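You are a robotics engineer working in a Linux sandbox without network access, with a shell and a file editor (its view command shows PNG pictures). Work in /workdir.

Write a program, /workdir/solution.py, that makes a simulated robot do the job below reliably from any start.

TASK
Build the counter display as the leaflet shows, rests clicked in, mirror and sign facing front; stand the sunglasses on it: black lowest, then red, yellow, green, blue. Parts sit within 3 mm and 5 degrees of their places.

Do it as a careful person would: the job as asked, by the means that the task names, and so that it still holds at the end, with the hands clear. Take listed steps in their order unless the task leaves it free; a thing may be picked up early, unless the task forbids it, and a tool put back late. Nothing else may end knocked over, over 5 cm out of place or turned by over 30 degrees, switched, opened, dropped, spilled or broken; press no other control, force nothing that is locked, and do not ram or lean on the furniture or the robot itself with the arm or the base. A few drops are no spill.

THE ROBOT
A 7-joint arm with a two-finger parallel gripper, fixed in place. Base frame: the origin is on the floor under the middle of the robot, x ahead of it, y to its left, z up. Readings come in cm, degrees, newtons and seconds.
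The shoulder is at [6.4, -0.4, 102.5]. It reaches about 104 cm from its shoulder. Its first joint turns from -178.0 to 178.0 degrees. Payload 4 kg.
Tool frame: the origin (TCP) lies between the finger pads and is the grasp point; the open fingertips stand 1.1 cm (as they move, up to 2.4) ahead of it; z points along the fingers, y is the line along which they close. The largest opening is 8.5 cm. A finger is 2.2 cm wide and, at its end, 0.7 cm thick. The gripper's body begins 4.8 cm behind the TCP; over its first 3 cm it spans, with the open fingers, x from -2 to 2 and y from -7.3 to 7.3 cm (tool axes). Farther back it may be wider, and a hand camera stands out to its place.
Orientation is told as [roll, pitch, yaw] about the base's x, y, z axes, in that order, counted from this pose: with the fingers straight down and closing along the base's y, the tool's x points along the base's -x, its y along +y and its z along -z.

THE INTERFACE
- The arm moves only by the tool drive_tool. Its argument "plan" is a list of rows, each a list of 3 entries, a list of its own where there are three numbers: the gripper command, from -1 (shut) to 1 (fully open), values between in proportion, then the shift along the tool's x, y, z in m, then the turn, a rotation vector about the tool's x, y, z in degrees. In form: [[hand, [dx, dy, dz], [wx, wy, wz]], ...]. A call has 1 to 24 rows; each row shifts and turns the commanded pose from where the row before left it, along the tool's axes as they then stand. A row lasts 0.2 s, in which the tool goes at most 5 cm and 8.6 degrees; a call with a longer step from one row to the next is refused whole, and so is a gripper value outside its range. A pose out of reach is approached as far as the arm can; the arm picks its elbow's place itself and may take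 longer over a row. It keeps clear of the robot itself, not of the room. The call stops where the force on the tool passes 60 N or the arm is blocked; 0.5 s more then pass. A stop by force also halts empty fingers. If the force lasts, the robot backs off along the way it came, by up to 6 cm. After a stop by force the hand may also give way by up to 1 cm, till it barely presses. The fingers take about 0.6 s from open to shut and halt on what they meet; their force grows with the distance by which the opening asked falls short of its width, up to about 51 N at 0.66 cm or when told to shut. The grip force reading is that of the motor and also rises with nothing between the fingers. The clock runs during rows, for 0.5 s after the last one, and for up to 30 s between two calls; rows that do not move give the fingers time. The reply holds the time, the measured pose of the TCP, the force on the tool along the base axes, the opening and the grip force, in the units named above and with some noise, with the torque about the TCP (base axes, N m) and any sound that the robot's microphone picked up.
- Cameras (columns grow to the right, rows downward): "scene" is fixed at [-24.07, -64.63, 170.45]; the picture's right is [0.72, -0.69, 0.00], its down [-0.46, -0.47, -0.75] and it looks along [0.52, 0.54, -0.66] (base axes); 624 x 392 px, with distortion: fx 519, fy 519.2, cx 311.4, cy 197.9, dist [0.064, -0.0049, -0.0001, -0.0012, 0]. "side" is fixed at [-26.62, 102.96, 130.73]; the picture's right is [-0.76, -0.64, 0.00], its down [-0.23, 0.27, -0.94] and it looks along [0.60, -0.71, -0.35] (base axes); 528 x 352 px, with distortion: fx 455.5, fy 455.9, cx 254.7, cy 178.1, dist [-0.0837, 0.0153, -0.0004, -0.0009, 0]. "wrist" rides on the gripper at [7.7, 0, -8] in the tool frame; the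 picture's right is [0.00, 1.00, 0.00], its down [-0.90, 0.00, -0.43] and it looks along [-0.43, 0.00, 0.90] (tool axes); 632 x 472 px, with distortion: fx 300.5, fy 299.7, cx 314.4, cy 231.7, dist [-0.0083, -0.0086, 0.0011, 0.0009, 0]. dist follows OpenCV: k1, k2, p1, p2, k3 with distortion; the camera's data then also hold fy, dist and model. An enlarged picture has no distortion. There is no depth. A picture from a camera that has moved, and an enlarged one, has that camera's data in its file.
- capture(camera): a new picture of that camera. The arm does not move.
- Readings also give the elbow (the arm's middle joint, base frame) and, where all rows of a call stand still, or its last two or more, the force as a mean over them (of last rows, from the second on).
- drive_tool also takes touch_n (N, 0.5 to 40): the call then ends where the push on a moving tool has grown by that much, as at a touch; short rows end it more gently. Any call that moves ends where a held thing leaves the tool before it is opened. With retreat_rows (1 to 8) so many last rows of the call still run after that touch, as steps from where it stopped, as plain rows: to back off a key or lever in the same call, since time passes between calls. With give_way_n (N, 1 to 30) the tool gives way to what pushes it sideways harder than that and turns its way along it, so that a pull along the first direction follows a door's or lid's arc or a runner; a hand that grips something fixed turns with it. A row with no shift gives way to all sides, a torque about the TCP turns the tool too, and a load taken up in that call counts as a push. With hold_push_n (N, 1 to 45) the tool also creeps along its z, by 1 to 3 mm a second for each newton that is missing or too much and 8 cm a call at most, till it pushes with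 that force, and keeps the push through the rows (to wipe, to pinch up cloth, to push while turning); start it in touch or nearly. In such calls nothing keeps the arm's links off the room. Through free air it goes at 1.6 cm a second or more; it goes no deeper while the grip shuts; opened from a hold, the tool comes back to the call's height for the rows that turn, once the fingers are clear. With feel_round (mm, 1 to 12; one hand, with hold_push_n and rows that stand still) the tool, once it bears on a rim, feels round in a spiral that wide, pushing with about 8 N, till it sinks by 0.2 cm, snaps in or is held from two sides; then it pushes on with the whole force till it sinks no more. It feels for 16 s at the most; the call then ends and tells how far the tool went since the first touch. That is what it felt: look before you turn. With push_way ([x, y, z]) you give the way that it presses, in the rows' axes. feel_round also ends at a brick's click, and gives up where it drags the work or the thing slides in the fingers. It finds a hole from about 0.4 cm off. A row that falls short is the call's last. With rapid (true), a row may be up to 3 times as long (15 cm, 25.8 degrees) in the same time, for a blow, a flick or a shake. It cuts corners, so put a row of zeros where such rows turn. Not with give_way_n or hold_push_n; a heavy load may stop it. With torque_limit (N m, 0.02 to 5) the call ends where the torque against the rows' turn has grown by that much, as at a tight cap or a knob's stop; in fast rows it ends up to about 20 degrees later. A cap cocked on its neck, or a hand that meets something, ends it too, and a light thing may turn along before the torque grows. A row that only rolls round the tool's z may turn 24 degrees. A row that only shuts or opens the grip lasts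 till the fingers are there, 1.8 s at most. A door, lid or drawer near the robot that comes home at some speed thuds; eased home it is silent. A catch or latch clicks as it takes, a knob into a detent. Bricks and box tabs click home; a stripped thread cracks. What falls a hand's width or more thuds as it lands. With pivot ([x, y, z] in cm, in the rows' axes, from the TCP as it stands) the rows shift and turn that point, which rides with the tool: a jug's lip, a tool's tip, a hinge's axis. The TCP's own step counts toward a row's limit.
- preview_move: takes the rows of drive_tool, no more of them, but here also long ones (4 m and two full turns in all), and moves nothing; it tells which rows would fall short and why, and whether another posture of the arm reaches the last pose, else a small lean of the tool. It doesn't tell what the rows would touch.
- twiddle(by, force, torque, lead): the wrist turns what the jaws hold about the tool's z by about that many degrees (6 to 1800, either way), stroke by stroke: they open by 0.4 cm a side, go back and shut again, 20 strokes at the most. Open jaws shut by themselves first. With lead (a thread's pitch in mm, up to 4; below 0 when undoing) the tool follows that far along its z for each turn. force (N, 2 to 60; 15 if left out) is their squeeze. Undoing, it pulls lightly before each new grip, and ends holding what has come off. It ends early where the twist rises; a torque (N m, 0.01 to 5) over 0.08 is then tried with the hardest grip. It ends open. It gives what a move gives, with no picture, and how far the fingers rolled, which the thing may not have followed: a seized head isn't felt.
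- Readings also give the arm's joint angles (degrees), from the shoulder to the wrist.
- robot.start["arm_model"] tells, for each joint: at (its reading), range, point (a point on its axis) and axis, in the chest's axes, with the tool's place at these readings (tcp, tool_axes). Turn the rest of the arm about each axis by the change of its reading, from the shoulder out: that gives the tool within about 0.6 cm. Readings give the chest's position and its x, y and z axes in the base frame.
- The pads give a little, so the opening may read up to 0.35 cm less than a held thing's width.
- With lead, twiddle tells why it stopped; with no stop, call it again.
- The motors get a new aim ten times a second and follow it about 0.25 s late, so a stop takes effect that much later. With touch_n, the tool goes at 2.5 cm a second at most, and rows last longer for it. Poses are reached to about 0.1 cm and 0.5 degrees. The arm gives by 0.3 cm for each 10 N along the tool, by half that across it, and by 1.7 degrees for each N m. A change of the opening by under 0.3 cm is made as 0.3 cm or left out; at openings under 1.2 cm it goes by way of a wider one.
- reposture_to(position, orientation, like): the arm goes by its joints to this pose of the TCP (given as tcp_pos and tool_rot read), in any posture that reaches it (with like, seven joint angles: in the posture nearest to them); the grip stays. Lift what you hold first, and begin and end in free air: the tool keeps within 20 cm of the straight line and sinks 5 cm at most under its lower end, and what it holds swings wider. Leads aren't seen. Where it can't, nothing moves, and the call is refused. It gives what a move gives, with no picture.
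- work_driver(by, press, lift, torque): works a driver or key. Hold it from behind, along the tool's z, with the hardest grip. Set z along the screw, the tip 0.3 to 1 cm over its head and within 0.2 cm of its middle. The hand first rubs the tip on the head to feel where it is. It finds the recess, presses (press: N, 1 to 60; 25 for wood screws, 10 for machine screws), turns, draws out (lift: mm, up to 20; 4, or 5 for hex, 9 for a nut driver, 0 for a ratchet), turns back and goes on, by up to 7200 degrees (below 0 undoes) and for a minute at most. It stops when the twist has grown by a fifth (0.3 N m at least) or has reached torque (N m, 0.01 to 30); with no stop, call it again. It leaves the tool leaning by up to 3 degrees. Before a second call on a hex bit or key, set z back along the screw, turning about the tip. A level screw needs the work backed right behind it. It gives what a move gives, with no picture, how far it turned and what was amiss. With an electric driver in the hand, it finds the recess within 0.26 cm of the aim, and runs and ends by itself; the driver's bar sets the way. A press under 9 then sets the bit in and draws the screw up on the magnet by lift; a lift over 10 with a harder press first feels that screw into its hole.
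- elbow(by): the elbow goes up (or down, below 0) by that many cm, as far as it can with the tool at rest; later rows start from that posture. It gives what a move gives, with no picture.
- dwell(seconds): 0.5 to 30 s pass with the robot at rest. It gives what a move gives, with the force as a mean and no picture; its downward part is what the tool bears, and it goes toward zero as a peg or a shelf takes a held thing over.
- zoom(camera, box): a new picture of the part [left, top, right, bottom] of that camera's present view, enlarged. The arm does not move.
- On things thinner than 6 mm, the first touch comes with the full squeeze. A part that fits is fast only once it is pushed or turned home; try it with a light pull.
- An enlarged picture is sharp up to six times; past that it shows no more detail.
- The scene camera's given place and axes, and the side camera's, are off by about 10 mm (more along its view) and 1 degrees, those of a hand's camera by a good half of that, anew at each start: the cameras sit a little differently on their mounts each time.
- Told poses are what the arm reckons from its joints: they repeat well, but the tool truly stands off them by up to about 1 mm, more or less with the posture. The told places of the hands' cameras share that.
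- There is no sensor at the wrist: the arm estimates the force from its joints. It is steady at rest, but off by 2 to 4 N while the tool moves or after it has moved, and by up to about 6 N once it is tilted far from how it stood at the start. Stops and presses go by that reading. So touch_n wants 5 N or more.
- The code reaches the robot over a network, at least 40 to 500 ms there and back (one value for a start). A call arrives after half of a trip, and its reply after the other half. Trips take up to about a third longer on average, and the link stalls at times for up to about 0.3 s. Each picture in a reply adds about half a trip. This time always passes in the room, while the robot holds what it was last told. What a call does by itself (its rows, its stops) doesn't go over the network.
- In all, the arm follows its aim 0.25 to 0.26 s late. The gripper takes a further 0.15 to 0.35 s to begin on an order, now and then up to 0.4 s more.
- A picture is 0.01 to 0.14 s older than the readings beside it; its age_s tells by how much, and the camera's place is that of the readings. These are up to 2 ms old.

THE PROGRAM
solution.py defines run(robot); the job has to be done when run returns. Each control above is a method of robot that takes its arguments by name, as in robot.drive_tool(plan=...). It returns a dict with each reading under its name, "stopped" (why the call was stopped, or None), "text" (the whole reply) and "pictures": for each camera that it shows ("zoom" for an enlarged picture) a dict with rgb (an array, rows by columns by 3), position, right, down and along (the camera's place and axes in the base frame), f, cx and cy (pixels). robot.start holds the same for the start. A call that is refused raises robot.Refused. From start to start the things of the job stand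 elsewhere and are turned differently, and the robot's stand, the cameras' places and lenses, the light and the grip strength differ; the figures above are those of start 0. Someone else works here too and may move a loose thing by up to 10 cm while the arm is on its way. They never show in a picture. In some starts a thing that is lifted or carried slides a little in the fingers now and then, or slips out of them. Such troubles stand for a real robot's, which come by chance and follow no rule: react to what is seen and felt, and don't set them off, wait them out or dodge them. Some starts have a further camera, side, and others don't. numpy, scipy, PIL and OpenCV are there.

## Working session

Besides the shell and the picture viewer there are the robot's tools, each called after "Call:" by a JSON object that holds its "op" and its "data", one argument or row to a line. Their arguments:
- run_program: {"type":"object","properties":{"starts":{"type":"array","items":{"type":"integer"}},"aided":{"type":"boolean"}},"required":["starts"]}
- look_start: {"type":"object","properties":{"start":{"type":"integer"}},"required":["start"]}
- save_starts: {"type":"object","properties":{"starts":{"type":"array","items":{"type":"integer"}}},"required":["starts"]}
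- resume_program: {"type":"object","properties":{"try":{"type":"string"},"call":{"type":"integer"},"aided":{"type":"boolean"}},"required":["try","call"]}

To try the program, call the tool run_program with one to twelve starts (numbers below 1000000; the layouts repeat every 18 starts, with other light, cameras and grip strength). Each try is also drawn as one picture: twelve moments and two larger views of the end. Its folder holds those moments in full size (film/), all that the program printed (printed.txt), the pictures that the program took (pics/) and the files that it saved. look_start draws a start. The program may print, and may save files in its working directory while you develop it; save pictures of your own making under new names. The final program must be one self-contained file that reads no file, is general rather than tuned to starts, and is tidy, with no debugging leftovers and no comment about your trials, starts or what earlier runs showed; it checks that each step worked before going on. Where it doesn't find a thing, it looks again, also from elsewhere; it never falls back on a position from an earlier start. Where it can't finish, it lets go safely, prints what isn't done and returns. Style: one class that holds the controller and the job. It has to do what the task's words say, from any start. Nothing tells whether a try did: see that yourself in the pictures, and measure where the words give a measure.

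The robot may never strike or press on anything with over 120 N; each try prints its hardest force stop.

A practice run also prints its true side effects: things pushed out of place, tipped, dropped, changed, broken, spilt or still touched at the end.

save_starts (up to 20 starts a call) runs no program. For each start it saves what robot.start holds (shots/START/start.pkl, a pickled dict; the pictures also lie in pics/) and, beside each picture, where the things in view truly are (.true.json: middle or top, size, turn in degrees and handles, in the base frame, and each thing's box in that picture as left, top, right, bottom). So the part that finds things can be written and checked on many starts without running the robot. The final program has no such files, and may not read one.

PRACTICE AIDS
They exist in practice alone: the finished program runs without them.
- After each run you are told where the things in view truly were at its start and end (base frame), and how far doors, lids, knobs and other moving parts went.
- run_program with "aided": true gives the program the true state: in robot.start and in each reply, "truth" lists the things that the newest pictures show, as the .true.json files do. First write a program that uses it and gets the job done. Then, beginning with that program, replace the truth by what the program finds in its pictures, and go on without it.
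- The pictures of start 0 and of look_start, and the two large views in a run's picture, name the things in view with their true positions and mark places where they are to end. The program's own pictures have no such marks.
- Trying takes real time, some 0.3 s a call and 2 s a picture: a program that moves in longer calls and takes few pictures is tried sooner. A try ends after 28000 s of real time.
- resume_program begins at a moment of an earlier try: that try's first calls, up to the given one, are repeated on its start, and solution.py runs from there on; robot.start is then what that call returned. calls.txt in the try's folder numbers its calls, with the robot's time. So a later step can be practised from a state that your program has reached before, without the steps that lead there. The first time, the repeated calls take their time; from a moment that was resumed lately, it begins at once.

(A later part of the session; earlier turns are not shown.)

Call:
{"op": "run_program", "data": {
  "starts": [79,80,81,82,83,84,85,86,87,88,93,96]
}}

```text
start 79: the program ran to its end; ended at 1154 s after 553 calls; force stops 0; side effects: none; picture: runs/067_start79/film.png
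truly, at the start (base frame, cm): stepped side middle [45.1, 31.2, 84.3], turned -90.0 degrees; stepped side middle [45.1, 3.8, 84.3], turned -90.0 degrees; display shelf middle [29.5, 47.7, 75.6], turned 89.0 degrees; black display sunglasses middle [48.1, -7.7, 77.3], turned -90.0 degrees; display shelf middle [35.8, 45.5, 75.6], turned -90.0 degrees; red display sunglasses middle [30.1, -7.7, 77.3], turned -90.0 degrees; display shelf middle [41.8, 45.5, 75.6], turned -90.0 degrees; yellow display sunglasses middle [54.1, -7.7, 77.3], turned -90.0 degrees; display shelf middle [49.0, 47.6, 75.6], turned -93.0 degrees; green display sunglasses middle [36.1, -7.7, 77.3], turned -90.0 degrees; display shelf middle [54.9, 46.0, 75.6], turned -89.0 degrees; blue display sunglasses middle [42.1, -7.7, 77.3], turned -90.0 degrees; display mirror middle [59.8, -11.0, 80.5], turned -90.0 degrees; name sign middle [59.8, 45.5, 76.7], turned -90.0 degrees; nose rest middle [30.3, -20.5, 77.6], turned -90.0 degrees; nose rest middle [36.3, -20.5, 77.6], turned -90.0 degrees
truly, at the end (base frame, cm): stepped side middle [46.1, 25.8, 84.7], turned -90.0 degrees; stepped side middle [46.0, 9.4, 84.7], turned -90.0 degrees; display shelf middle [49.9, 17.6, 87.2], turned -90.0 degrees; black display sunglasses middle [35.1, 17.6, 81.4], turned -90.0 degrees; display shelf middle [40.2, 17.6, 81.6], turned -90.0 degrees; red display sunglasses middle [39.8, 17.6, 84.2], turned -89.0 degrees; display shelf middle [35.5, 17.6, 78.8], turned -90.0 degrees; yellow display sunglasses middle [44.6, 17.5, 87.0], turned -90.0 degrees; display shelf middle [45.1, 17.5, 84.4], turned -90.0 degrees; green display sunglasses middle [49.5, 17.5, 89.8], turned -89.0 degrees; display shelf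 middle [54.6, 17.5, 90.0], turned -90.0 degrees; blue display sunglasses middle [54.2, 17.5, 92.6], turned -89.0 degrees; display mirror middle [58.0, 17.5, 95.8], turned -90.0 degrees; name sign middle [32.0, 17.6, 77.1], turned -90.0 degrees; nose rest middle [35.4, 17.6, 80.8], turned -90.0 degrees; nose rest middle [40.1, 17.6, 83.6], turned -90.0 degrees
notes unseated sign 0 False t1145 real 1990

start 80: the program ran to its end; ended at 1021 s after 593 calls; force stops 0; side effects: none; picture: runs/067_start80/film.png
truly, at the start (base frame, cm): stepped side middle [60.1, 21.2, 84.3], turned -90.0 degrees; stepped side middle [60.1, -6.2, 84.3], turned -90.0 degrees; display shelf middle [41.9, 34.1, 75.3], turned -89.0 degrees; black display sunglasses middle [63.1, -17.7, 77.3], turned -90.0 degrees; display shelf middle [49.6, 32.8, 75.6], turned 79.0 degrees; red display sunglasses middle [45.1, -17.7, 77.3], turned -90.0 degrees; display shelf middle [56.8, 35.5, 75.6], turned -90.0 degrees; yellow display sunglasses middle [69.1, -17.7, 77.3], turned -90.0 degrees; display shelf middle [62.8, 35.5, 75.6], turned -90.0 degrees; green display sunglasses middle [51.1, -17.7, 77.3], turned -90.0 degrees; display shelf middle [68.8, 35.5, 75.6], turned -90.0 degrees; blue display sunglasses middle [57.1, -17.7, 77.3], turned -90.0 degrees; display mirror middle [74.8, -21.0, 80.5], turned -90.0 degrees; name sign middle [74.8, 35.5, 76.7], turned -90.0 degrees; nose rest middle [45.3, -30.5, 77.6], turned -90.0 degrees; nose rest middle [51.3, -30.5, 77.6], turned -90.0 degrees
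truly, at the end (base frame, cm): stepped side middle [61.3, 15.8, 84.7], turned -90.0 degrees; stepped side middle [61.3, -0.7, 84.7], turned -90.0 degrees; display shelf middle [69.8, 7.6, 90.0], turned -90.0 degrees; black display sunglasses middle [50.2, 7.5, 81.4], turned -90.0 degrees; display shelf middle [50.7, 7.6, 78.8], turned -90.0 degrees; red display sunglasses middle [55.0, 7.5, 84.2], turned -90.0 degrees; display shelf middle [55.5, 7.6, 81.6], turned -90.0 degrees; yellow display sunglasses middle [59.9, 7.7, 87.0], turned -90.0 degrees; display shelf middle [60.3, 7.6, 84.4], turned -90.0 degrees; green display sunglasses middle [64.7, 7.6, 89.8], turned -89.0 degrees; display shelf middle [65.1, 7.6, 87.2], turned -90.0 degrees; blue display sunglasses middle [69.4, 7.5, 92.6], turned -90.0 degrees; display mirror middle [73.3, 7.5, 95.8], turned -90.0 degrees; name sign middle [47.2, 7.5, 77.1], turned -90.0 degrees; nose rest middle [50.6, 7.6, 80.8], turned -90.0 degrees; nose rest middle [55.4, 7.6, 83.6], turned -90.0 degrees
notes nopick shelf t265 real 1871

start 81: the program ran to its end; ended at 867 s after 572 calls; force stops 0; side effects: none; picture: runs/067_start81/film.png
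truly, at the start (base frame, cm): stepped side middle [60.1, 26.2, 84.3], turned -90.0 degrees; stepped side middle [60.1, -1.2, 84.3], turned -90.0 degrees; display shelf middle [44.8, 40.5, 75.6], turned -90.0 degrees; black display sunglasses middle [63.1, -12.7, 77.3], turned -90.0 degrees; display shelf middle [50.8, 40.5, 75.6], turned -90.0 degrees; red display sunglasses middle [45.1, -12.7, 77.3], turned -90.0 degrees; display shelf middle [56.0, 38.1, 75.6], turned -87.0 degrees; yellow display sunglasses middle [69.1, -12.7, 77.3], turned -90.0 degrees; display shelf middle [62.8, 40.5, 75.6], turned -90.0 degrees; green display sunglasses middle [51.1, -12.7, 77.3], turned -90.0 degrees; display shelf middle [68.8, 40.5, 75.6], turned -90.0 degrees; blue display sunglasses middle [57.1, -12.7, 77.3], turned -90.0 degrees; display mirror middle [74.8, -16.0, 80.5], turned -90.0 degrees; name sign middle [74.8, 40.5, 76.7], turned -90.0 degrees; nose rest middle [45.3, -25.5, 77.6], turned -90.0 degrees; nose rest middle [51.3, -25.5, 77.6], turned -90.0 degrees
truly, at the end (base frame, cm): stepped side middle [61.2, 20.8, 84.7], turned -90.0 degrees; stepped side middle [61.2, 4.4, 84.7], turned -90.0 degrees; display shelf middle [50.6, 12.6, 78.8], turned -90.0 degrees; black display sunglasses middle [50.2, 12.5, 81.4], turned -89.0 degrees; display shelf middle [65.0, 12.6, 87.2], turned -90.0 degrees; red display sunglasses middle [55.0, 12.5, 84.2], turned -89.0 degrees; display shelf middle [60.2, 12.5, 84.4], turned -90.0 degrees; yellow display sunglasses middle [59.7, 12.3, 87.0], turned -89.0 degrees; display shelf middle [55.4, 12.5, 81.6], turned -90.0 degrees; green display sunglasses middle [64.6, 12.6, 89.8], turned -89.0 degrees; display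 shelf middle [69.8, 12.5, 90.0], turned -90.0 degrees; blue display sunglasses middle [69.4, 12.5, 92.6], turned -89.0 degrees; display mirror middle [73.2, 12.5, 95.8], turned -90.0 degrees; name sign middle [47.1, 12.6, 77.1], turned -90.0 degrees; nose rest middle [50.5, 12.6, 80.8], turned -90.0 degrees; nose rest middle [55.3, 12.5, 83.6], turned -90.0 degrees
notes  real 1669

start 82: the program ran to its end; ended at 1302 s after 557 calls; force stops 0; side effects: cd pair black on the floor; picture: runs/067_start82/film.png
truly, at the start (base frame, cm): stepped side middle [55.1, 26.2, 84.3], turned -90.0 degrees; stepped side middle [55.1, -1.2, 84.3], turned -90.0 degrees; display shelf middle [38.7, 34.7, 75.6], turned 86.0 degrees; black display sunglasses middle [58.1, -12.7, 77.3], turned -90.0 degrees; display shelf middle [45.8, 40.5, 75.6], turned -90.0 degrees; red display sunglasses middle [40.1, -12.7, 77.3], turned -90.0 degrees; display shelf middle [51.8, 40.5, 75.6], turned -90.0 degrees; yellow display sunglasses middle [64.1, -12.7, 77.3], turned -90.0 degrees; display shelf middle [57.8, 40.5, 75.6], turned -90.0 degrees; green display sunglasses middle [46.1, -12.7, 77.3], turned -90.0 degrees; display shelf middle [63.8, 40.5, 75.6], turned -90.0 degrees; blue display sunglasses middle [52.1, -12.7, 77.3], turned -90.0 degrees; display mirror middle [69.8, -16.0, 80.5], turned -90.0 degrees; name sign middle [69.8, 40.5, 76.7], turned -90.0 degrees; nose rest middle [40.3, -25.5, 77.6], turned -90.0 degrees; nose rest middle [46.3, -25.5, 77.6], turned -90.0 degrees
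truly, at the end (base frame, cm): stepped side middle [56.2, 20.8, 84.7], turned -90.0 degrees; stepped side middle [56.2, 4.4, 84.7], turned -90.0 degrees; display shelf middle [64.9, 12.6, 90.0], turned -90.0 degrees; black display sunglasses middle [50.9, -17.2, 0.5], turned 137.0 degrees; display shelf middle [55.3, 12.6, 84.4], turned -90.0 degrees; red display sunglasses middle [40.2, -12.6, 77.3], turned -90.0 degrees; display shelf middle [45.7, 12.6, 78.8], turned -90.0 degrees; yellow display sunglasses middle [64.2, -12.6, 77.3], turned -90.0 degrees; display shelf middle [60.0, 12.6, 87.2], turned -90.0 degrees; green display sunglasses middle [46.2, -12.6, 77.3], turned -90.0 degrees; display shelf middle [50.5, 12.6, 81.6], turned -90.0 degrees; blue display sunglasses middle [50.1, -11.8, 75.8], turned -92.0 degrees; display mirror middle [68.2, 12.6, 95.8], turned -90.0 degrees; name sign middle [42.1, 12.5, 77.1], turned -90.0 degrees; nose rest middle [45.6, 12.6, 80.8], turned -90.0 degrees; nose rest middle [50.4, 12.6, 83.6], turned -90.0 degrees
Not done: glasses 1, glasses 2, glasses 3, glasses 4, glasses 5
notes SLIP glasses t748 | nopick glasses t841 | nopick glasses t998 | SLIP glasses t1053 | thud t1054 | unseated mirror 0 None t1143 | nomove glasses 0 t1143 | drag glasses False t1143 | nomove glasses 0 t1192 | drag glasses False t1192 | nomove glasses 0 t1245 | drag glasses False t1245 real 2267

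start 83: the program ran to its end; ended at 1010 s after 570 calls; force stops 0; side effects: none; picture: runs/067_start83/film.png
truly, at the start (base frame, cm): stepped side middle [50.1, 16.2, 84.3], turned -90.0 degrees; stepped side middle [50.1, -11.2, 84.3], turned -90.0 degrees; display shelf middle [34.8, 30.5, 75.6], turned -90.0 degrees; black display sunglasses middle [53.1, -22.7, 77.3], turned -90.0 degrees; display shelf middle [40.8, 30.5, 75.6], turned -90.0 degrees; red display sunglasses middle [35.1, -22.7, 77.3], turned -90.0 degrees; display shelf middle [46.8, 30.5, 75.6], turned -90.0 degrees; yellow display sunglasses middle [59.1, -22.7, 77.3], turned -90.0 degrees; display shelf middle [52.8, 30.5, 75.6], turned -90.0 degrees; green display sunglasses middle [41.1, -22.7, 77.3], turned -90.0 degrees; display shelf middle [58.2, 36.5, 75.6], turned 91.0 degrees; blue display sunglasses middle [47.1, -22.7, 77.3], turned -90.0 degrees; display mirror middle [64.8, -26.0, 80.5], turned -90.0 degrees; name sign middle [64.8, 30.5, 76.7], turned -90.0 degrees; nose rest middle [37.5, -37.4, 75.9], turned -71.0 degrees; nose rest middle [41.3, -35.5, 77.6], turned -90.0 degrees
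truly, at the end (base frame, cm): stepped side middle [51.2, 10.7, 84.7], turned -90.0 degrees; stepped side middle [51.2, -5.7, 84.7], turned -90.0 degrees; display shelf middle [45.4, 2.5, 81.6], turned -90.0 degrees; black display sunglasses middle [40.2, 2.5, 81.4], turned -89.0 degrees; display shelf middle [50.2, 2.6, 84.4], turned -90.0 degrees; red display sunglasses middle [45.0, 2.7, 84.2], turned -89.0 degrees; display shelf middle [40.6, 2.5, 78.8], turned -90.0 degrees; yellow display sunglasses middle [49.8, 2.5, 87.0], turned -90.0 degrees; display shelf middle [55.0, 2.5, 87.2], turned -90.0 degrees; green display sunglasses middle [54.5, 2.5, 89.8], turned -90.0 degrees; display shelf middle [59.8, 2.5, 90.0], turned -90.0 degrees; blue display sunglasses middle [59.3, 2.5, 92.6], turned -89.0 degrees; display mirror middle [63.2, 2.5, 95.8], turned -90.0 degrees; name sign middle [37.1, 2.5, 77.1], turned -90.0 degrees; nose rest middle [59.7, 2.5, 92.0], turned -90.0 degrees; nose rest middle [54.9, 2.5, 89.2], turned -89.0 degrees
notes nopick shelf t306 real 1769

start 84: the program ran to its end; ended at 855 s after 544 calls; force stops 0; side effects: none; picture: runs/067_start84/film.png
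truly, at the start (base frame, cm): stepped side middle [50.1, 16.2, 84.3], turned -90.0 degrees; stepped side middle [50.1, -11.2, 84.3], turned -90.0 degrees; display shelf middle [34.8, 30.5, 75.6], turned -90.0 degrees; black display sunglasses middle [53.1, -22.7, 77.3], turned -90.0 degrees; display shelf middle [40.8, 30.5, 75.6], turned -90.0 degrees; red display sunglasses middle [35.1, -22.7, 77.3], turned -90.0 degrees; display shelf middle [46.8, 30.5, 75.6], turned -90.0 degrees; yellow display sunglasses middle [59.1, -22.7, 77.3], turned -90.0 degrees; display shelf middle [52.8, 30.5, 75.6], turned -90.0 degrees; green display sunglasses middle [41.1, -22.7, 77.3], turned -90.0 degrees; display shelf middle [58.8, 30.5, 75.6], turned -90.0 degrees; blue display sunglasses middle [47.1, -22.7, 77.3], turned -90.0 degrees; display mirror middle [64.8, -26.0, 80.5], turned -90.0 degrees; name sign middle [64.8, 30.5, 76.7], turned -90.0 degrees; nose rest middle [35.3, -35.5, 77.6], turned -90.0 degrees; nose rest middle [41.3, -35.5, 77.6], turned -90.0 degrees
truly, at the end (base frame, cm): stepped side middle [51.1, 10.7, 84.7], turned -90.0 degrees; stepped side middle [51.2, -5.7, 84.7], turned -90.0 degrees; display shelf middle [40.6, 2.5, 78.8], turned -90.0 degrees; black display sunglasses middle [40.1, 2.4, 81.4], turned -89.0 degrees; display shelf middle [59.7, 2.6, 90.0], turned -90.0 degrees; red display sunglasses middle [45.0, 2.5, 84.2], turned -89.0 degrees; display shelf middle [45.4, 2.5, 81.6], turned -90.0 degrees; yellow display sunglasses middle [49.7, 2.5, 87.0], turned -89.0 degrees; display shelf middle [54.9, 2.6, 87.2], turned -90.0 degrees; green display sunglasses middle [54.5, 2.6, 89.8], turned -89.0 degrees; display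 shelf middle [50.2, 2.6, 84.4], turned -90.0 degrees; blue display sunglasses middle [59.3, 2.5, 92.6], turned -89.0 degrees; display mirror middle [63.2, 2.6, 95.8], turned -90.0 degrees; name sign middle [37.1, 2.4, 77.1], turned -90.0 degrees; nose rest middle [40.5, 2.5, 80.8], turned -90.0 degrees; nose rest middle [45.3, 2.5, 83.6], turned -90.0 degrees
notes nopick shelf t302 real 1659

start 85: the program ran to its end; ended at 993 s after 590 calls; force stops 0; side effects: none; picture: runs/067_start85/film.png
truly, at the start (base frame, cm): stepped side middle [65.1, 21.2, 84.3], turned -90.0 degrees; stepped side middle [65.1, -6.2, 84.3], turned -90.0 degrees; display shelf middle [49.8, 35.5, 75.6], turned -90.0 degrees; black display sunglasses middle [68.1, -17.7, 77.3], turned -90.0 degrees; display shelf middle [55.8, 35.5, 75.6], turned -90.0 degrees; red display sunglasses middle [50.1, -17.7, 77.3], turned -90.0 degrees; display shelf middle [60.9, 32.3, 75.6], turned -87.0 degrees; yellow display sunglasses middle [74.1, -17.7, 77.3], turned -90.0 degrees; display shelf middle [67.8, 35.5, 75.6], turned -90.0 degrees; green display sunglasses middle [56.1, -17.7, 77.3], turned -90.0 degrees; display shelf middle [73.8, 35.5, 75.6], turned -90.0 degrees; blue display sunglasses middle [62.1, -17.7, 77.3], turned -90.0 degrees; display mirror middle [79.8, -21.0, 80.5], turned -90.0 degrees; name sign middle [79.8, 35.5, 76.7], turned -90.0 degrees; nose rest middle [50.3, -30.5, 77.6], turned -90.0 degrees; nose rest middle [56.3, -30.5, 77.6], turned -90.0 degrees
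truly, at the end (base frame, cm): stepped side middle [66.3, 15.7, 84.7], turned -90.0 degrees; stepped side middle [66.2, -0.7, 84.7], turned -90.0 degrees; display shelf middle [55.7, 7.5, 78.8], turned -90.0 degrees; black display sunglasses middle [55.2, 7.5, 81.4], turned -90.0 degrees; display shelf middle [70.1, 7.5, 87.2], turned -90.0 degrees; red display sunglasses middle [60.1, 7.4, 84.2], turned -89.0 degrees; display shelf middle [65.3, 7.5, 84.4], turned -90.0 degrees; yellow display sunglasses middle [64.8, 7.5, 87.0], turned -89.0 degrees; display shelf middle [60.5, 7.5, 81.6], turned -90.0 degrees; green display sunglasses middle [69.7, 7.5, 89.8], turned -89.0 degrees; display shelf middle [74.8, 7.5, 90.0], turned -90.0 degrees; blue display sunglasses middle [74.4, 7.4, 92.6], turned -90.0 degrees; display mirror middle [78.3, 7.5, 95.8], turned -90.0 degrees; name sign middle [52.2, 7.5, 77.1], turned -90.0 degrees; nose rest middle [55.6, 7.5, 80.8], turned -90.0 degrees; nose rest middle [60.4, 7.5, 83.6], turned -90.0 degrees
notes SLIP shelf t212 | SLIP shelf t246 real 1822

start 86: the program ran to its end; ended at 956 s after 611 calls; force stops 0; side effects: none; picture: runs/067_start86/film.png
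truly, at the start (base frame, cm): stepped side middle [50.1, 26.2, 84.3], turned -90.0 degrees; stepped side middle [50.1, -1.2, 84.3], turned -90.0 degrees; display shelf middle [34.8, 40.5, 75.6], turned -90.0 degrees; black display sunglasses middle [53.1, -12.7, 77.3], turned -90.0 degrees; display shelf middle [40.8, 40.5, 75.6], turned -90.0 degrees; red display sunglasses middle [35.1, -12.7, 77.3], turned -90.0 degrees; display shelf middle [46.8, 40.5, 75.6], turned -90.0 degrees; yellow display sunglasses middle [59.1, -12.7, 77.3], turned -90.0 degrees; display shelf middle [52.8, 40.5, 75.6], turned -90.0 degrees; green display sunglasses middle [41.1, -12.7, 77.3], turned -90.0 degrees; display shelf middle [58.8, 40.5, 75.6], turned -90.0 degrees; blue display sunglasses middle [47.1, -12.7, 77.3], turned -90.0 degrees; display mirror middle [64.8, -16.0, 80.5], turned -90.0 degrees; name sign middle [64.8, 40.5, 76.7], turned -90.0 degrees; nose rest middle [37.1, -23.5, 75.9], turned 20.0 degrees; nose rest middle [41.3, -25.5, 77.6], turned -90.0 degrees
truly, at the end (base frame, cm): stepped side middle [51.2, 20.8, 84.7], turned -90.0 degrees; stepped side middle [51.2, 4.3, 84.7], turned -90.0 degrees; display shelf middle [59.8, 12.5, 90.0], turned -90.0 degrees; black display sunglasses middle [40.2, 12.3, 81.4], turned -90.0 degrees; display shelf middle [55.0, 12.5, 87.2], turned -90.0 degrees; red display sunglasses middle [45.0, 12.4, 84.2], turned -90.0 degrees; display shelf middle [40.6, 12.6, 78.8], turned -90.0 degrees; yellow display sunglasses middle [49.8, 12.5, 87.0], turned -90.0 degrees; display shelf middle [50.3, 12.5, 84.4], turned -90.0 degrees; green display sunglasses middle [54.6, 12.4, 89.8], turned -89.0 degrees; display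 shelf middle [45.5, 12.6, 81.6], turned -90.0 degrees; blue display sunglasses middle [59.4, 12.6, 92.6], turned -89.0 degrees; display mirror middle [63.2, 12.5, 95.8], turned -90.0 degrees; name sign middle [37.2, 12.6, 77.1], turned -90.0 degrees; nose rest middle [59.7, 12.5, 92.0], turned -90.0 degrees; nose rest middle [40.5, 12.6, 80.8], turned -90.0 degrees
notes noclick t414 | noclick t508 | unseated glasses 0 False t762 | unseated glasses 1 False t949 real 1800

start 87: the program ran to its end; ended at 1034 s after 670 calls; force stops 0; side effects: none; picture: runs/067_start87/film.png
truly, at the start (base frame, cm): stepped side middle [55.1, 26.2, 84.3], turned -90.0 degrees; stepped side middle [55.1, -1.2, 84.3], turned -90.0 degrees; display shelf middle [39.8, 40.5, 75.6], turned -90.0 degrees; black display sunglasses middle [58.1, -12.7, 77.3], turned -90.0 degrees; display shelf middle [45.8, 40.5, 75.6], turned -90.0 degrees; red display sunglasses middle [40.1, -12.7, 77.3], turned -90.0 degrees; display shelf middle [51.8, 40.5, 75.6], turned -90.0 degrees; yellow display sunglasses middle [64.1, -12.7, 77.3], turned -90.0 degrees; display shelf middle [57.8, 40.5, 75.6], turned -90.0 degrees; green display sunglasses middle [46.1, -12.7, 77.3], turned -90.0 degrees; display shelf middle [63.8, 40.5, 75.6], turned -90.0 degrees; blue display sunglasses middle [52.1, -12.7, 77.3], turned -90.0 degrees; display mirror middle [69.8, -16.0, 80.5], turned -90.0 degrees; name sign middle [69.8, 40.5, 76.7], turned -90.0 degrees; nose rest middle [40.3, -25.5, 77.6], turned -90.0 degrees; nose rest middle [45.1, -23.2, 75.9], turned -49.0 degrees
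truly, at the end (base frame, cm): stepped side middle [56.2, 20.8, 84.7], turned -90.0 degrees; stepped side middle [56.2, 4.4, 84.7], turned -90.0 degrees; display shelf middle [50.4, 12.5, 81.6], turned -90.0 degrees; black display sunglasses middle [45.1, 12.5, 81.4], turned -91.0 degrees; display shelf middle [55.2, 12.5, 84.4], turned -90.0 degrees; red display sunglasses middle [49.9, 12.5, 84.2], turned -90.0 degrees; display shelf middle [45.5, 12.5, 78.8], turned -90.0 degrees; yellow display sunglasses middle [54.8, 12.6, 87.0], turned -89.0 degrees; display shelf middle [64.8, 12.5, 90.0], turned -90.0 degrees; green display sunglasses middle [59.5, 12.4, 89.8], turned -90.0 degrees; display shelf middle [60.0, 12.5, 87.2], turned -90.0 degrees; blue display sunglasses middle [64.4, 12.6, 92.6], turned -90.0 degrees; display mirror middle [68.2, 12.6, 95.8], turned -90.0 degrees; name sign middle [42.1, 12.6, 77.1], turned -90.0 degrees; nose rest middle [45.4, 12.5, 80.8], turned -90.0 degrees; nose rest middle [59.9, 12.5, 89.2], turned -90.0 degrees
notes retry mirror t776 | retry mirror t806 real 1944

start 88: the program ran to its end; ended at 850 s after 552 calls; force stops 0; side effects: none; picture: runs/067_start88/film.png
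truly, at the start (base frame, cm): stepped side middle [60.1, 26.2, 84.3], turned -90.0 degrees; stepped side middle [60.1, -1.2, 84.3], turned -90.0 degrees; display shelf middle [44.8, 40.5, 75.6], turned -90.0 degrees; black display sunglasses middle [63.1, -12.7, 77.3], turned -90.0 degrees; display shelf middle [50.8, 40.5, 75.6], turned -90.0 degrees; red display sunglasses middle [45.1, -12.7, 77.3], turned -90.0 degrees; display shelf middle [56.8, 40.5, 75.6], turned -90.0 degrees; yellow display sunglasses middle [69.1, -12.7, 77.3], turned -90.0 degrees; display shelf middle [62.8, 40.5, 75.6], turned -90.0 degrees; green display sunglasses middle [51.1, -12.7, 77.3], turned -90.0 degrees; display shelf middle [68.8, 40.5, 75.6], turned -90.0 degrees; blue display sunglasses middle [57.1, -12.7, 77.3], turned -90.0 degrees; display mirror middle [74.8, -16.0, 80.5], turned -90.0 degrees; name sign middle [74.8, 40.5, 76.7], turned -90.0 degrees; nose rest middle [45.3, -25.5, 77.6], turned -90.0 degrees; nose rest middle [51.3, -25.5, 77.6], turned -90.0 degrees
truly, at the end (base frame, cm): stepped side middle [61.2, 20.8, 84.7], turned -90.0 degrees; stepped side middle [61.2, 4.3, 84.7], turned -90.0 degrees; display shelf middle [50.6, 12.6, 78.8], turned -90.0 degrees; black display sunglasses middle [50.1, 12.3, 81.4], turned -90.0 degrees; display shelf middle [55.4, 12.6, 81.6], turned -90.0 degrees; red display sunglasses middle [54.9, 12.4, 84.2], turned -90.0 degrees; display shelf middle [60.2, 12.6, 84.4], turned -90.0 degrees; yellow display sunglasses middle [59.8, 12.5, 87.0], turned -90.0 degrees; display shelf middle [65.0, 12.6, 87.2], turned -90.0 degrees; green display sunglasses middle [64.5, 12.4, 89.8], turned -89.0 degrees; display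 shelf middle [69.8, 12.6, 90.0], turned -90.0 degrees; blue display sunglasses middle [69.4, 12.6, 92.6], turned -89.0 degrees; display mirror middle [73.1, 12.5, 95.8], turned -90.0 degrees; name sign middle [47.1, 12.5, 77.1], turned -90.0 degrees; nose rest middle [50.5, 12.6, 80.8], turned -90.0 degrees; nose rest middle [55.3, 12.6, 83.6], turned -90.0 degrees
notes nopick shelf t247 | unseated glasses 0 False t843 real 1673

start 93: the program ran to its end; ended at 802 s after 558 calls; force stops 0; side effects: none; picture: runs/067_start93/film.png
truly, at the start (base frame, cm): stepped side middle [60.1, 31.2, 84.3], turned -90.0 degrees; stepped side middle [60.1, 3.8, 84.3], turned -90.0 degrees; display shelf middle [44.8, 45.5, 75.6], turned -90.0 degrees; black display sunglasses middle [63.1, -7.7, 77.3], turned -90.0 degrees; display shelf middle [50.8, 45.5, 75.6], turned -90.0 degrees; red display sunglasses middle [45.1, -7.7, 77.3], turned -90.0 degrees; display shelf middle [56.8, 45.5, 75.6], turned -90.0 degrees; yellow display sunglasses middle [69.1, -7.7, 77.3], turned -90.0 degrees; display shelf middle [62.8, 45.5, 75.6], turned -90.0 degrees; green display sunglasses middle [51.1, -7.7, 77.3], turned -90.0 degrees; display shelf middle [68.8, 45.5, 75.6], turned -90.0 degrees; blue display sunglasses middle [57.1, -7.7, 77.3], turned -90.0 degrees; display mirror middle [74.8, -11.0, 80.5], turned -90.0 degrees; name sign middle [74.8, 45.5, 76.7], turned -90.0 degrees; nose rest middle [45.3, -20.5, 77.6], turned -90.0 degrees; nose rest middle [51.3, -20.5, 77.6], turned -90.0 degrees
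truly, at the end (base frame, cm): stepped side middle [61.3, 25.9, 84.7], turned -90.0 degrees; stepped side middle [61.2, 9.5, 84.7], turned -90.0 degrees; display shelf middle [50.7, 17.8, 78.8], turned -90.0 degrees; black display sunglasses middle [50.2, 17.8, 81.4], turned -90.0 degrees; display shelf middle [55.4, 17.8, 81.6], turned -90.0 degrees; red display sunglasses middle [55.0, 17.7, 84.2], turned -90.0 degrees; display shelf middle [60.2, 17.8, 84.4], turned -90.0 degrees; yellow display sunglasses middle [59.8, 17.7, 87.0], turned -90.0 degrees; display shelf middle [65.0, 17.7, 87.2], turned -90.0 degrees; green display sunglasses middle [64.6, 17.6, 89.8], turned -90.0 degrees; display shelf middle [69.9, 17.7, 90.0], turned -90.0 degrees; blue display sunglasses middle [69.4, 17.6, 92.6], turned -89.0 degrees; display mirror middle [73.2, 17.7, 95.8], turned -90.0 degrees; name sign middle [47.1, 17.8, 77.1], turned -91.0 degrees; nose rest middle [50.6, 17.8, 80.8], turned -90.0 degrees; nose rest middle [55.3, 17.8, 83.6], turned -90.0 degrees
notes nopick shelf t240 | unseated glasses 0 False t796 real 1622

start 96: the program ran to its end; ended at 818 s after 552 calls; force stops 0; side effects: none; picture: runs/067_start96/film.png
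truly, at the start (base frame, cm): stepped side middle [60.1, 36.2, 84.3], turned -90.0 degrees; stepped side middle [60.1, 8.8, 84.3], turned -90.0 degrees; display shelf middle [44.8, 50.5, 75.6], turned -90.0 degrees; black display sunglasses middle [63.1, -2.7, 77.3], turned -90.0 degrees; display shelf middle [50.8, 50.5, 75.6], turned -90.0 degrees; red display sunglasses middle [45.1, -2.7, 77.3], turned -90.0 degrees; display shelf middle [56.8, 50.5, 75.6], turned -90.0 degrees; yellow display sunglasses middle [69.1, -2.7, 77.3], turned -90.0 degrees; display shelf middle [62.8, 50.5, 75.6], turned -90.0 degrees; green display sunglasses middle [51.1, -2.7, 77.3], turned -90.0 degrees; display shelf middle [68.8, 50.5, 75.6], turned -90.0 degrees; blue display sunglasses middle [57.1, -2.7, 77.3], turned -90.0 degrees; display mirror middle [74.8, -6.0, 80.5], turned -90.0 degrees; name sign middle [74.8, 50.5, 76.7], turned -90.0 degrees; nose rest middle [45.3, -15.5, 77.6], turned -90.0 degrees; nose rest middle [51.3, -15.5, 77.6], turned -90.0 degrees
truly, at the end (base frame, cm): stepped side middle [61.2, 30.8, 84.7], turned -90.0 degrees; stepped side middle [61.2, 14.3, 84.7], turned -90.0 degrees; display shelf middle [50.7, 22.6, 78.8], turned -90.0 degrees; black display sunglasses middle [50.2, 22.4, 81.4], turned -90.0 degrees; display shelf middle [55.5, 22.6, 81.6], turned -90.0 degrees; red display sunglasses middle [55.0, 22.5, 84.2], turned -90.0 degrees; display shelf middle [60.2, 22.5, 84.4], turned -90.0 degrees; yellow display sunglasses middle [59.8, 22.5, 87.0], turned -90.0 degrees; display shelf middle [65.0, 22.5, 87.2], turned -90.0 degrees; green display sunglasses middle [64.6, 22.5, 89.8], turned -90.0 degrees; display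 shelf middle [69.8, 22.6, 90.0], turned -90.0 degrees; blue display sunglasses middle [69.4, 22.5, 92.6], turned -91.0 degrees; display mirror middle [73.2, 22.5, 95.8], turned -90.0 degrees; name sign middle [47.1, 22.5, 77.1], turned -90.0 degrees; nose rest middle [50.6, 22.6, 80.8], turned -90.0 degrees; nose rest middle [55.4, 22.6, 83.6], turned -90.0 degrees
notes  real 1597
```

```bash
cd /workdir; awk '/MOVE t7[0-9][0-9] .*glasses 0/{f=1} f' runs/067_start82/log.txt | grep -v "^   v[0-9]\|   far " | cut -c1-200 | head -90
```

```text
MOVE t727 c411 glasses 0 from [2.69 -25.17 -0.03 | -0.1 4.0 -0.3] grip 1.3 [ 0.25 -3.6   3.75] dir [ 0.  0. -1.] cam [-0. -1.  0.] tilts 2 3 cost 0.0 
   seen glasses True 0.58/0.33 469 [0.16 -0.01 0.01 | 0.1 -0.3 -0.1] 
   picked True w 1.29 F [-0.6  0.2  0. ]
   ! t747.8 [51.48, -14.17, 92.3] [0.0, 0.0, 1.2] w 0.0 ['stopped in row 5: the held thing left the tool; the commanded pose is now t']
   TRAY True 0.65 6591 [0.06 0.05 -0.00 | 0.0 0.0 0.1]
  stock not glasses False 0.08/0.03 623 [-0.29 0.14 -0.03 | 0.0 0.2 -0.7] 
  search glasses black  v72 23s [-1.22 -29.59 0.61 | 9.9 68.3 15.7]  hunch[-1.22 -29.59 0.61 | 9.9 68.3 15.7]
STOCK True 3 v72
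  stock glasses black [-1.22 -29.59 0.61 | 9.9 68.3 15.7] 
  search glasses black close v75 48s [-1.09 -29.58 0.50 | 7.6 60.7 13.0]  hunch[-1.09 -29.58 0.50 | 7.6 60.7 13.0]
MOVE t793 c434 glasses 0 from [-1.09 -29.58 0.50 | 7.6 60.7 13.0] grip 4.7999393187687325 [ 0.55 -3.6   2.27] dir [ 0.97  0.07 -0.21] cam [ 0. -1. -0.] tilts 0 0 cost 29.0 stage [-14.51 21.98 0.20 | 0
   ! t828.4 [54.8, -22.11, 83.4] [-0.2, 0.0, 2.0] w 5.49 ['out of reach, approached as far as the arm can: row 1']
   seen glasses True 0.47/0.44 411 [-0.03 0.04 -0.03 | 0.2 0.5 0.3] 
   seen glasses True 0.51/0.36 417 [0.04 -0.01 0.04 | -0.0 0.1 0.1] 
   ! t836.0 [56.5, -21.28, 78.81] [-0.5, -1.1, 3.7] w 0.0 ['stopped in row 2: the held thing left the tool; the commanded pose is now t']
   picked False w 5.55 F [-1.  -0.2  1.2]
   TRAY True 0.39 6718 [-0.00 -0.02 0.02 | 0.0 0.0 -0.1]
  stock not glasses False 0.17/0.12 508 [-0.12 -0.21 -0.17 | -0.0 -0.2 0.0] 
  stock not glasses False 0.11/0.04 675 [-0.00 -0.15 -0.00 | 0.0 -0.2 -0.1] 
  search glasses black  v80 23s [-2.62 -28.65 1.57 | 62.4 79.3 40.7]  hunch[-2.62 -28.65 1.57 | 62.4 79.3 40.7]
  search glasses blue  v80 27s [-2.69 -24.77 1.27 | 171.7 -82.6 -175.6]  hunch[-2.69 -24.77 1.27 | 171.7 -82.6 -175.6]
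STOCK True 3 v80
  stock glasses black [-2.62 -28.65 1.57 | 62.4 79.3 40.7] 
  stock glasses blue [-2.69 -24.77 1.27 | 171.7 -82.6 -175.6] 
  search glasses black close v83 41s [-2.66 -28.68 1.63 | 62.6 79.1 40.9]  hunch[-2.66 -28.68 1.63 | 62.6 79.1 40.9]
  search glasses blue close v86 24s [-2.74 -24.79 1.20 | 165.1 -84.0 -169.1]  hunch[-2.74 -24.79 1.20 | 165.1 -84.0 -169.1]
MOVE t952 c464 glasses 0 from [-2.66 -28.68 1.63 | 62.6 79.1 40.9] grip 4.7999393187687325 [ 0.55 -3.6   2.27] dir [ 0.98  0.   -0.21] cam [-0. -1. -0.] tilts 0 0 cost 25.9 stage [-14.51 21.98 0.20 | 
   seen glasses True 0.47/0.43 411 [0.09 0.04 0.07 | 0.3 -0.9 0.3] 
   seen glasses True 0.47/0.40 423 [0.11 0.03 -0.01 | -0.2 -0.5 0.1] 
   picked False w 5.88 F [-0.1 -0.1  0.3]
   TRAY True 0.67 6636 [0.01 0.03 0.01 | 0.0 0.0 0.0]
STOCK True 3 v91
  search glasses black  v91 18s [-2.46 -28.62 1.44 | 48.4 77.3 26.5]  hunch[-2.46 -28.62 1.44 | 48.4 77.3 26.5]
  reconsider glasses [-2.47 -28.63 1.50 | 57.3 78.2 35.7] [-2.48 -28.64 1.52 | 56.8 78.2 35.1]
MOVE t1009 c480 glasses 0 from [-2.48 -28.64 1.52 | 56.8 78.2 35.1] grip 4.7999393187687325 [ 0.27 -3.6   2.33] dir [ 0.94 -0.26 -0.2 ] cam [-0. -1.  0.] tilts 0 0 cost 26.0 stage [-14.51 21.98 0.20 |
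   seen glasses True 0.54/0.50 418 [0.03 -0.06 -0.00 | 0.1 -0.4 0.3] 
   seen glasses True 0.48/0.43 447 [0.02 -0.00 -0.02 | -0.6 0.7 -0.1] 
   picked True w 4.8 F [-0.2  0.6 -0.3]
   ! t1052.6 [41.17, 11.97, 88.96] [-1.2, -0.8, 0.4] w 3.6 ['stopped in row 16: the held thing left the tool; the commanded pose is now ']
   ! t1054.3 [41.17, 12.0, 90.45] [-0.7, -0.2, 0.2] w 0.0 ['heard: thud']
   TRAY True 0.71 3548 [-0.06 -0.06 0.03 | 0.0 0.0 -0.1]
  search glasses black  v96 25s [-7.45 -1.83 -1.16 | 0.2 45.0 0.2]  hunch[-7.45 -1.83 -1.16 | 0.2 45.0 0.2]
STOCK True 3 v96
  stock glasses black [-7.45 -1.83 -1.16 | 0.2 45.0 0.2] 
  search glasses black close v99 68s None  hunch[-6.48 -2.53 8.12 | -101.9 -64.0 -70.0]
   disp True 0.72 1623 [-0.02 -0.00 -0.09 | 0.0 0.0 0.0]
   seated True 0.80/0.63 129 [0.06 0.06 -0.02 | 0.1 0.3 -0.1] 
   seated None 0.74/0.72 3 [0.03 -0.02 2.68 | -0.2 -0.1 0.2] 
   disp True 0.71 1691 [-0.02 -0.02 -0.01 | 0.0 0.0 0.0]
   seated True 0.66/0.63 308 [0.05 -0.13 0.07 | 0.4 -0.1 0.4] 
NO MOVE ('glasses', 0)
DRAG glasses False None calls 515 515
   TRAY True 0.73 10632 [0.04 0.04 -0.00 | 0.0 0.0 0.1]
STOCK True 6 v109
NO MOVE ('glasses', 0)
DRAG glasses False None calls 528 528
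   TRAY True 0.73 10625 [-0.00 -0.01 0.00 | 0.0 0.0 -0.0]
STOCK True 6 v115
NO MOVE ('glasses', 0)
DRAG glasses False None calls 542 542
   TRAY True 0.73 10611 [0.00 0.01 0.00 | 0.0 0.0 -0.0]
STOCK True 6 v121
```

```bash
cd /workdir && for s in 79 86 88 93; do echo == $s; grep -B4 -A12 "seated False" runs/067_start$s/log.txt | grep -v "^   v[0-9]\|   far " | cut -c1-180; done
```

```text
== 79
   disp True 0.66 2844 [0.05 0.01 -0.01 | 0.0 0.0 -0.1]
   seated False 0.79/0.65 169 [-0.06 0.02 0.78 | 0.1 -0.3 -0.0] 
   disp True 0.68 2366 [-0.05 0.02 -0.01 | 0.0 0.0 0.1]
   seated True 0.78/0.72 242 [0.05 0.01 0.00 | 0.1 -0.0 -0.1] 
   seated True 0.66/0.59 475 [0.01 -0.04 0.17 | 0.4 -0.4 0.3] 
   seated True 0.62/0.26 459 [0.12 0.02 -0.03 | 0.2 0.1 -0.5] 
   seated True 0.66/0.34 503 [0.12 -0.02 0.02 | -0.6 0.4 0.4] 
   seated True 0.68/0.41 536 [0.06 -0.02 0.10 | 0.2 1.1 -0.2] 
   seated True 0.63/0.46 561 [-0.02 -0.08 0.13 | -0.5 1.8 0.6] 
   seated True 0.61/0.50 610 [0.01 -0.03 0.09 | -0.2 1.3 1.4] 
== 86
   disp True 0.75 991 [0.01 0.02 0.01 | 0.0 0.0 0.1]
   seated False 0.58/0.40 751 [0.07 -0.29 0.06 | -0.4 0.7 -0.7] 
   ! t769.7 [33.33, 18.08, 93.41] [-0.7, -2.6, 0.2] w 2.83 ['out of reach, approached as far as the arm can: row 7 (row 7: joint 7 at it']
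   seated True 0.58/0.33 1533 [0.01 -0.21 -0.04 | 0.1 1.2 -0.8] 
MOVE t802 c508 glasses 1 from [-15.21 -25.15 0.04 | 0.1 3.4 -0.2] grip 1.3 [ 0.25 -3.6   3.75] dir [ 0.  0. -1.] cam [-0. -1.  0.] tilts 2 3 cost 0.0 
   seen glasses True 0.66/0.34 473 [0.01 0.02 0.01 | 0.0 0.5 -0.1] 
   picked True w 1.29 F [ 0.4  0.4 -2.3]
--
   disp True 0.64 2667 [-0.08 0.05 -0.03 | 0.0 0.0 -0.0]
   seated True 0.75/0.69 156 [0.10 0.02 -0.13 | 0.0 0.2 -0.0] 
   seated True 0.66/0.58 460 [0.10 -0.07 -0.01 | 0.0 -0.1 0.1] 
   seated True 0.63/0.20 435 [0.17 0.02 -0.09 | 0.2 -0.1 -0.6] 
   seated False 0.62/0.22 479 [0.03 -0.23 -0.16 | -0.5 1.6 0.4] 
   disp True 0.67 3086 [0.02 0.03 0.00 | 0.0 0.0 -0.0]
   seated True 0.64/0.40 769 [0.06 -0.12 0.04 | -0.3 1.1 -0.2] 
   seated True 0.69/0.39 531 [0.11 -0.15 -0.14 | -0.7 0.5 -0.2] 
   seated True 0.64/0.42 551 [-0.06 -0.11 -0.06 | 0.5 2.9 0.5] 
   seated True 0.60/0.47 614 [0.04 -0.01 0.03 | -0.6 1.7 0.3] 
== 88
   disp True 0.63 2465 [-0.01 -0.03 0.02 | 0.0 0.0 0.1]
   seated True 0.74/0.67 156 [0.06 0.01 0.07 | -0.0 0.2 -0.1] 
   seated True 0.63/0.59 476 [0.06 -0.04 0.04 | -0.1 -0.2 -0.2] 
   seated False 0.53/0.21 463 [0.11 -0.15 1.06 | 0.4 0.5 0.9] 
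   disp True 0.69 2505 [-0.04 0.03 0.04 | 0.0 0.0 -0.0]
   seated True 0.57/0.30 783 [-0.05 -0.26 -0.02 | -0.6 2.5 -0.3] 
   seated True 0.62/0.33 473 [0.16 -0.26 0.01 | -0.7 -0.3 0.2] 
   seated True 0.63/0.37 486 [0.10 -0.13 0.02 | -0.0 0.2 0.2] 
   seated True 0.62/0.43 534 [-0.04 -0.20 -0.00 | 0.6 2.0 1.2] 
   seated True 0.56/0.43 588 [-0.06 -0.02 0.14 | 0.0 2.2 0.9] 
== 93
   disp True 0.63 2635 [-0.02 -0.04 -0.03 | 0.0 0.0 -0.0]
   seated True 0.77/0.59 163 [0.09 -0.01 0.02 | -0.0 0.2 -0.1] 
   seated True 0.66/0.59 467 [0.03 0.05 0.08 | -0.0 -0.2 0.0] 
   seated False 0.51/0.26 490 [0.13 0.21 0.96 | -0.4 -0.3 1.4] 
   disp True 0.71 2512 [-0.01 0.03 0.01 | 0.0 0.0 0.0]
   seated True 0.63/0.32 816 [0.12 -0.01 0.02 | 0.2 0.4 -0.1] 
   seated True 0.64/0.38 516 [0.14 -0.19 -0.06 | -0.6 -0.4 0.1] 
   seated True 0.64/0.48 502 [0.08 -0.04 0.02 | 0.4 0.2 -0.0] 
   seated True 0.61/0.44 562 [-0.11 -0.12 0.12 | 0.4 2.3 0.7] 
   seated True 0.59/0.49 605 [-0.04 -0.05 0.12 | -0.0 1.2 0.8] 
```

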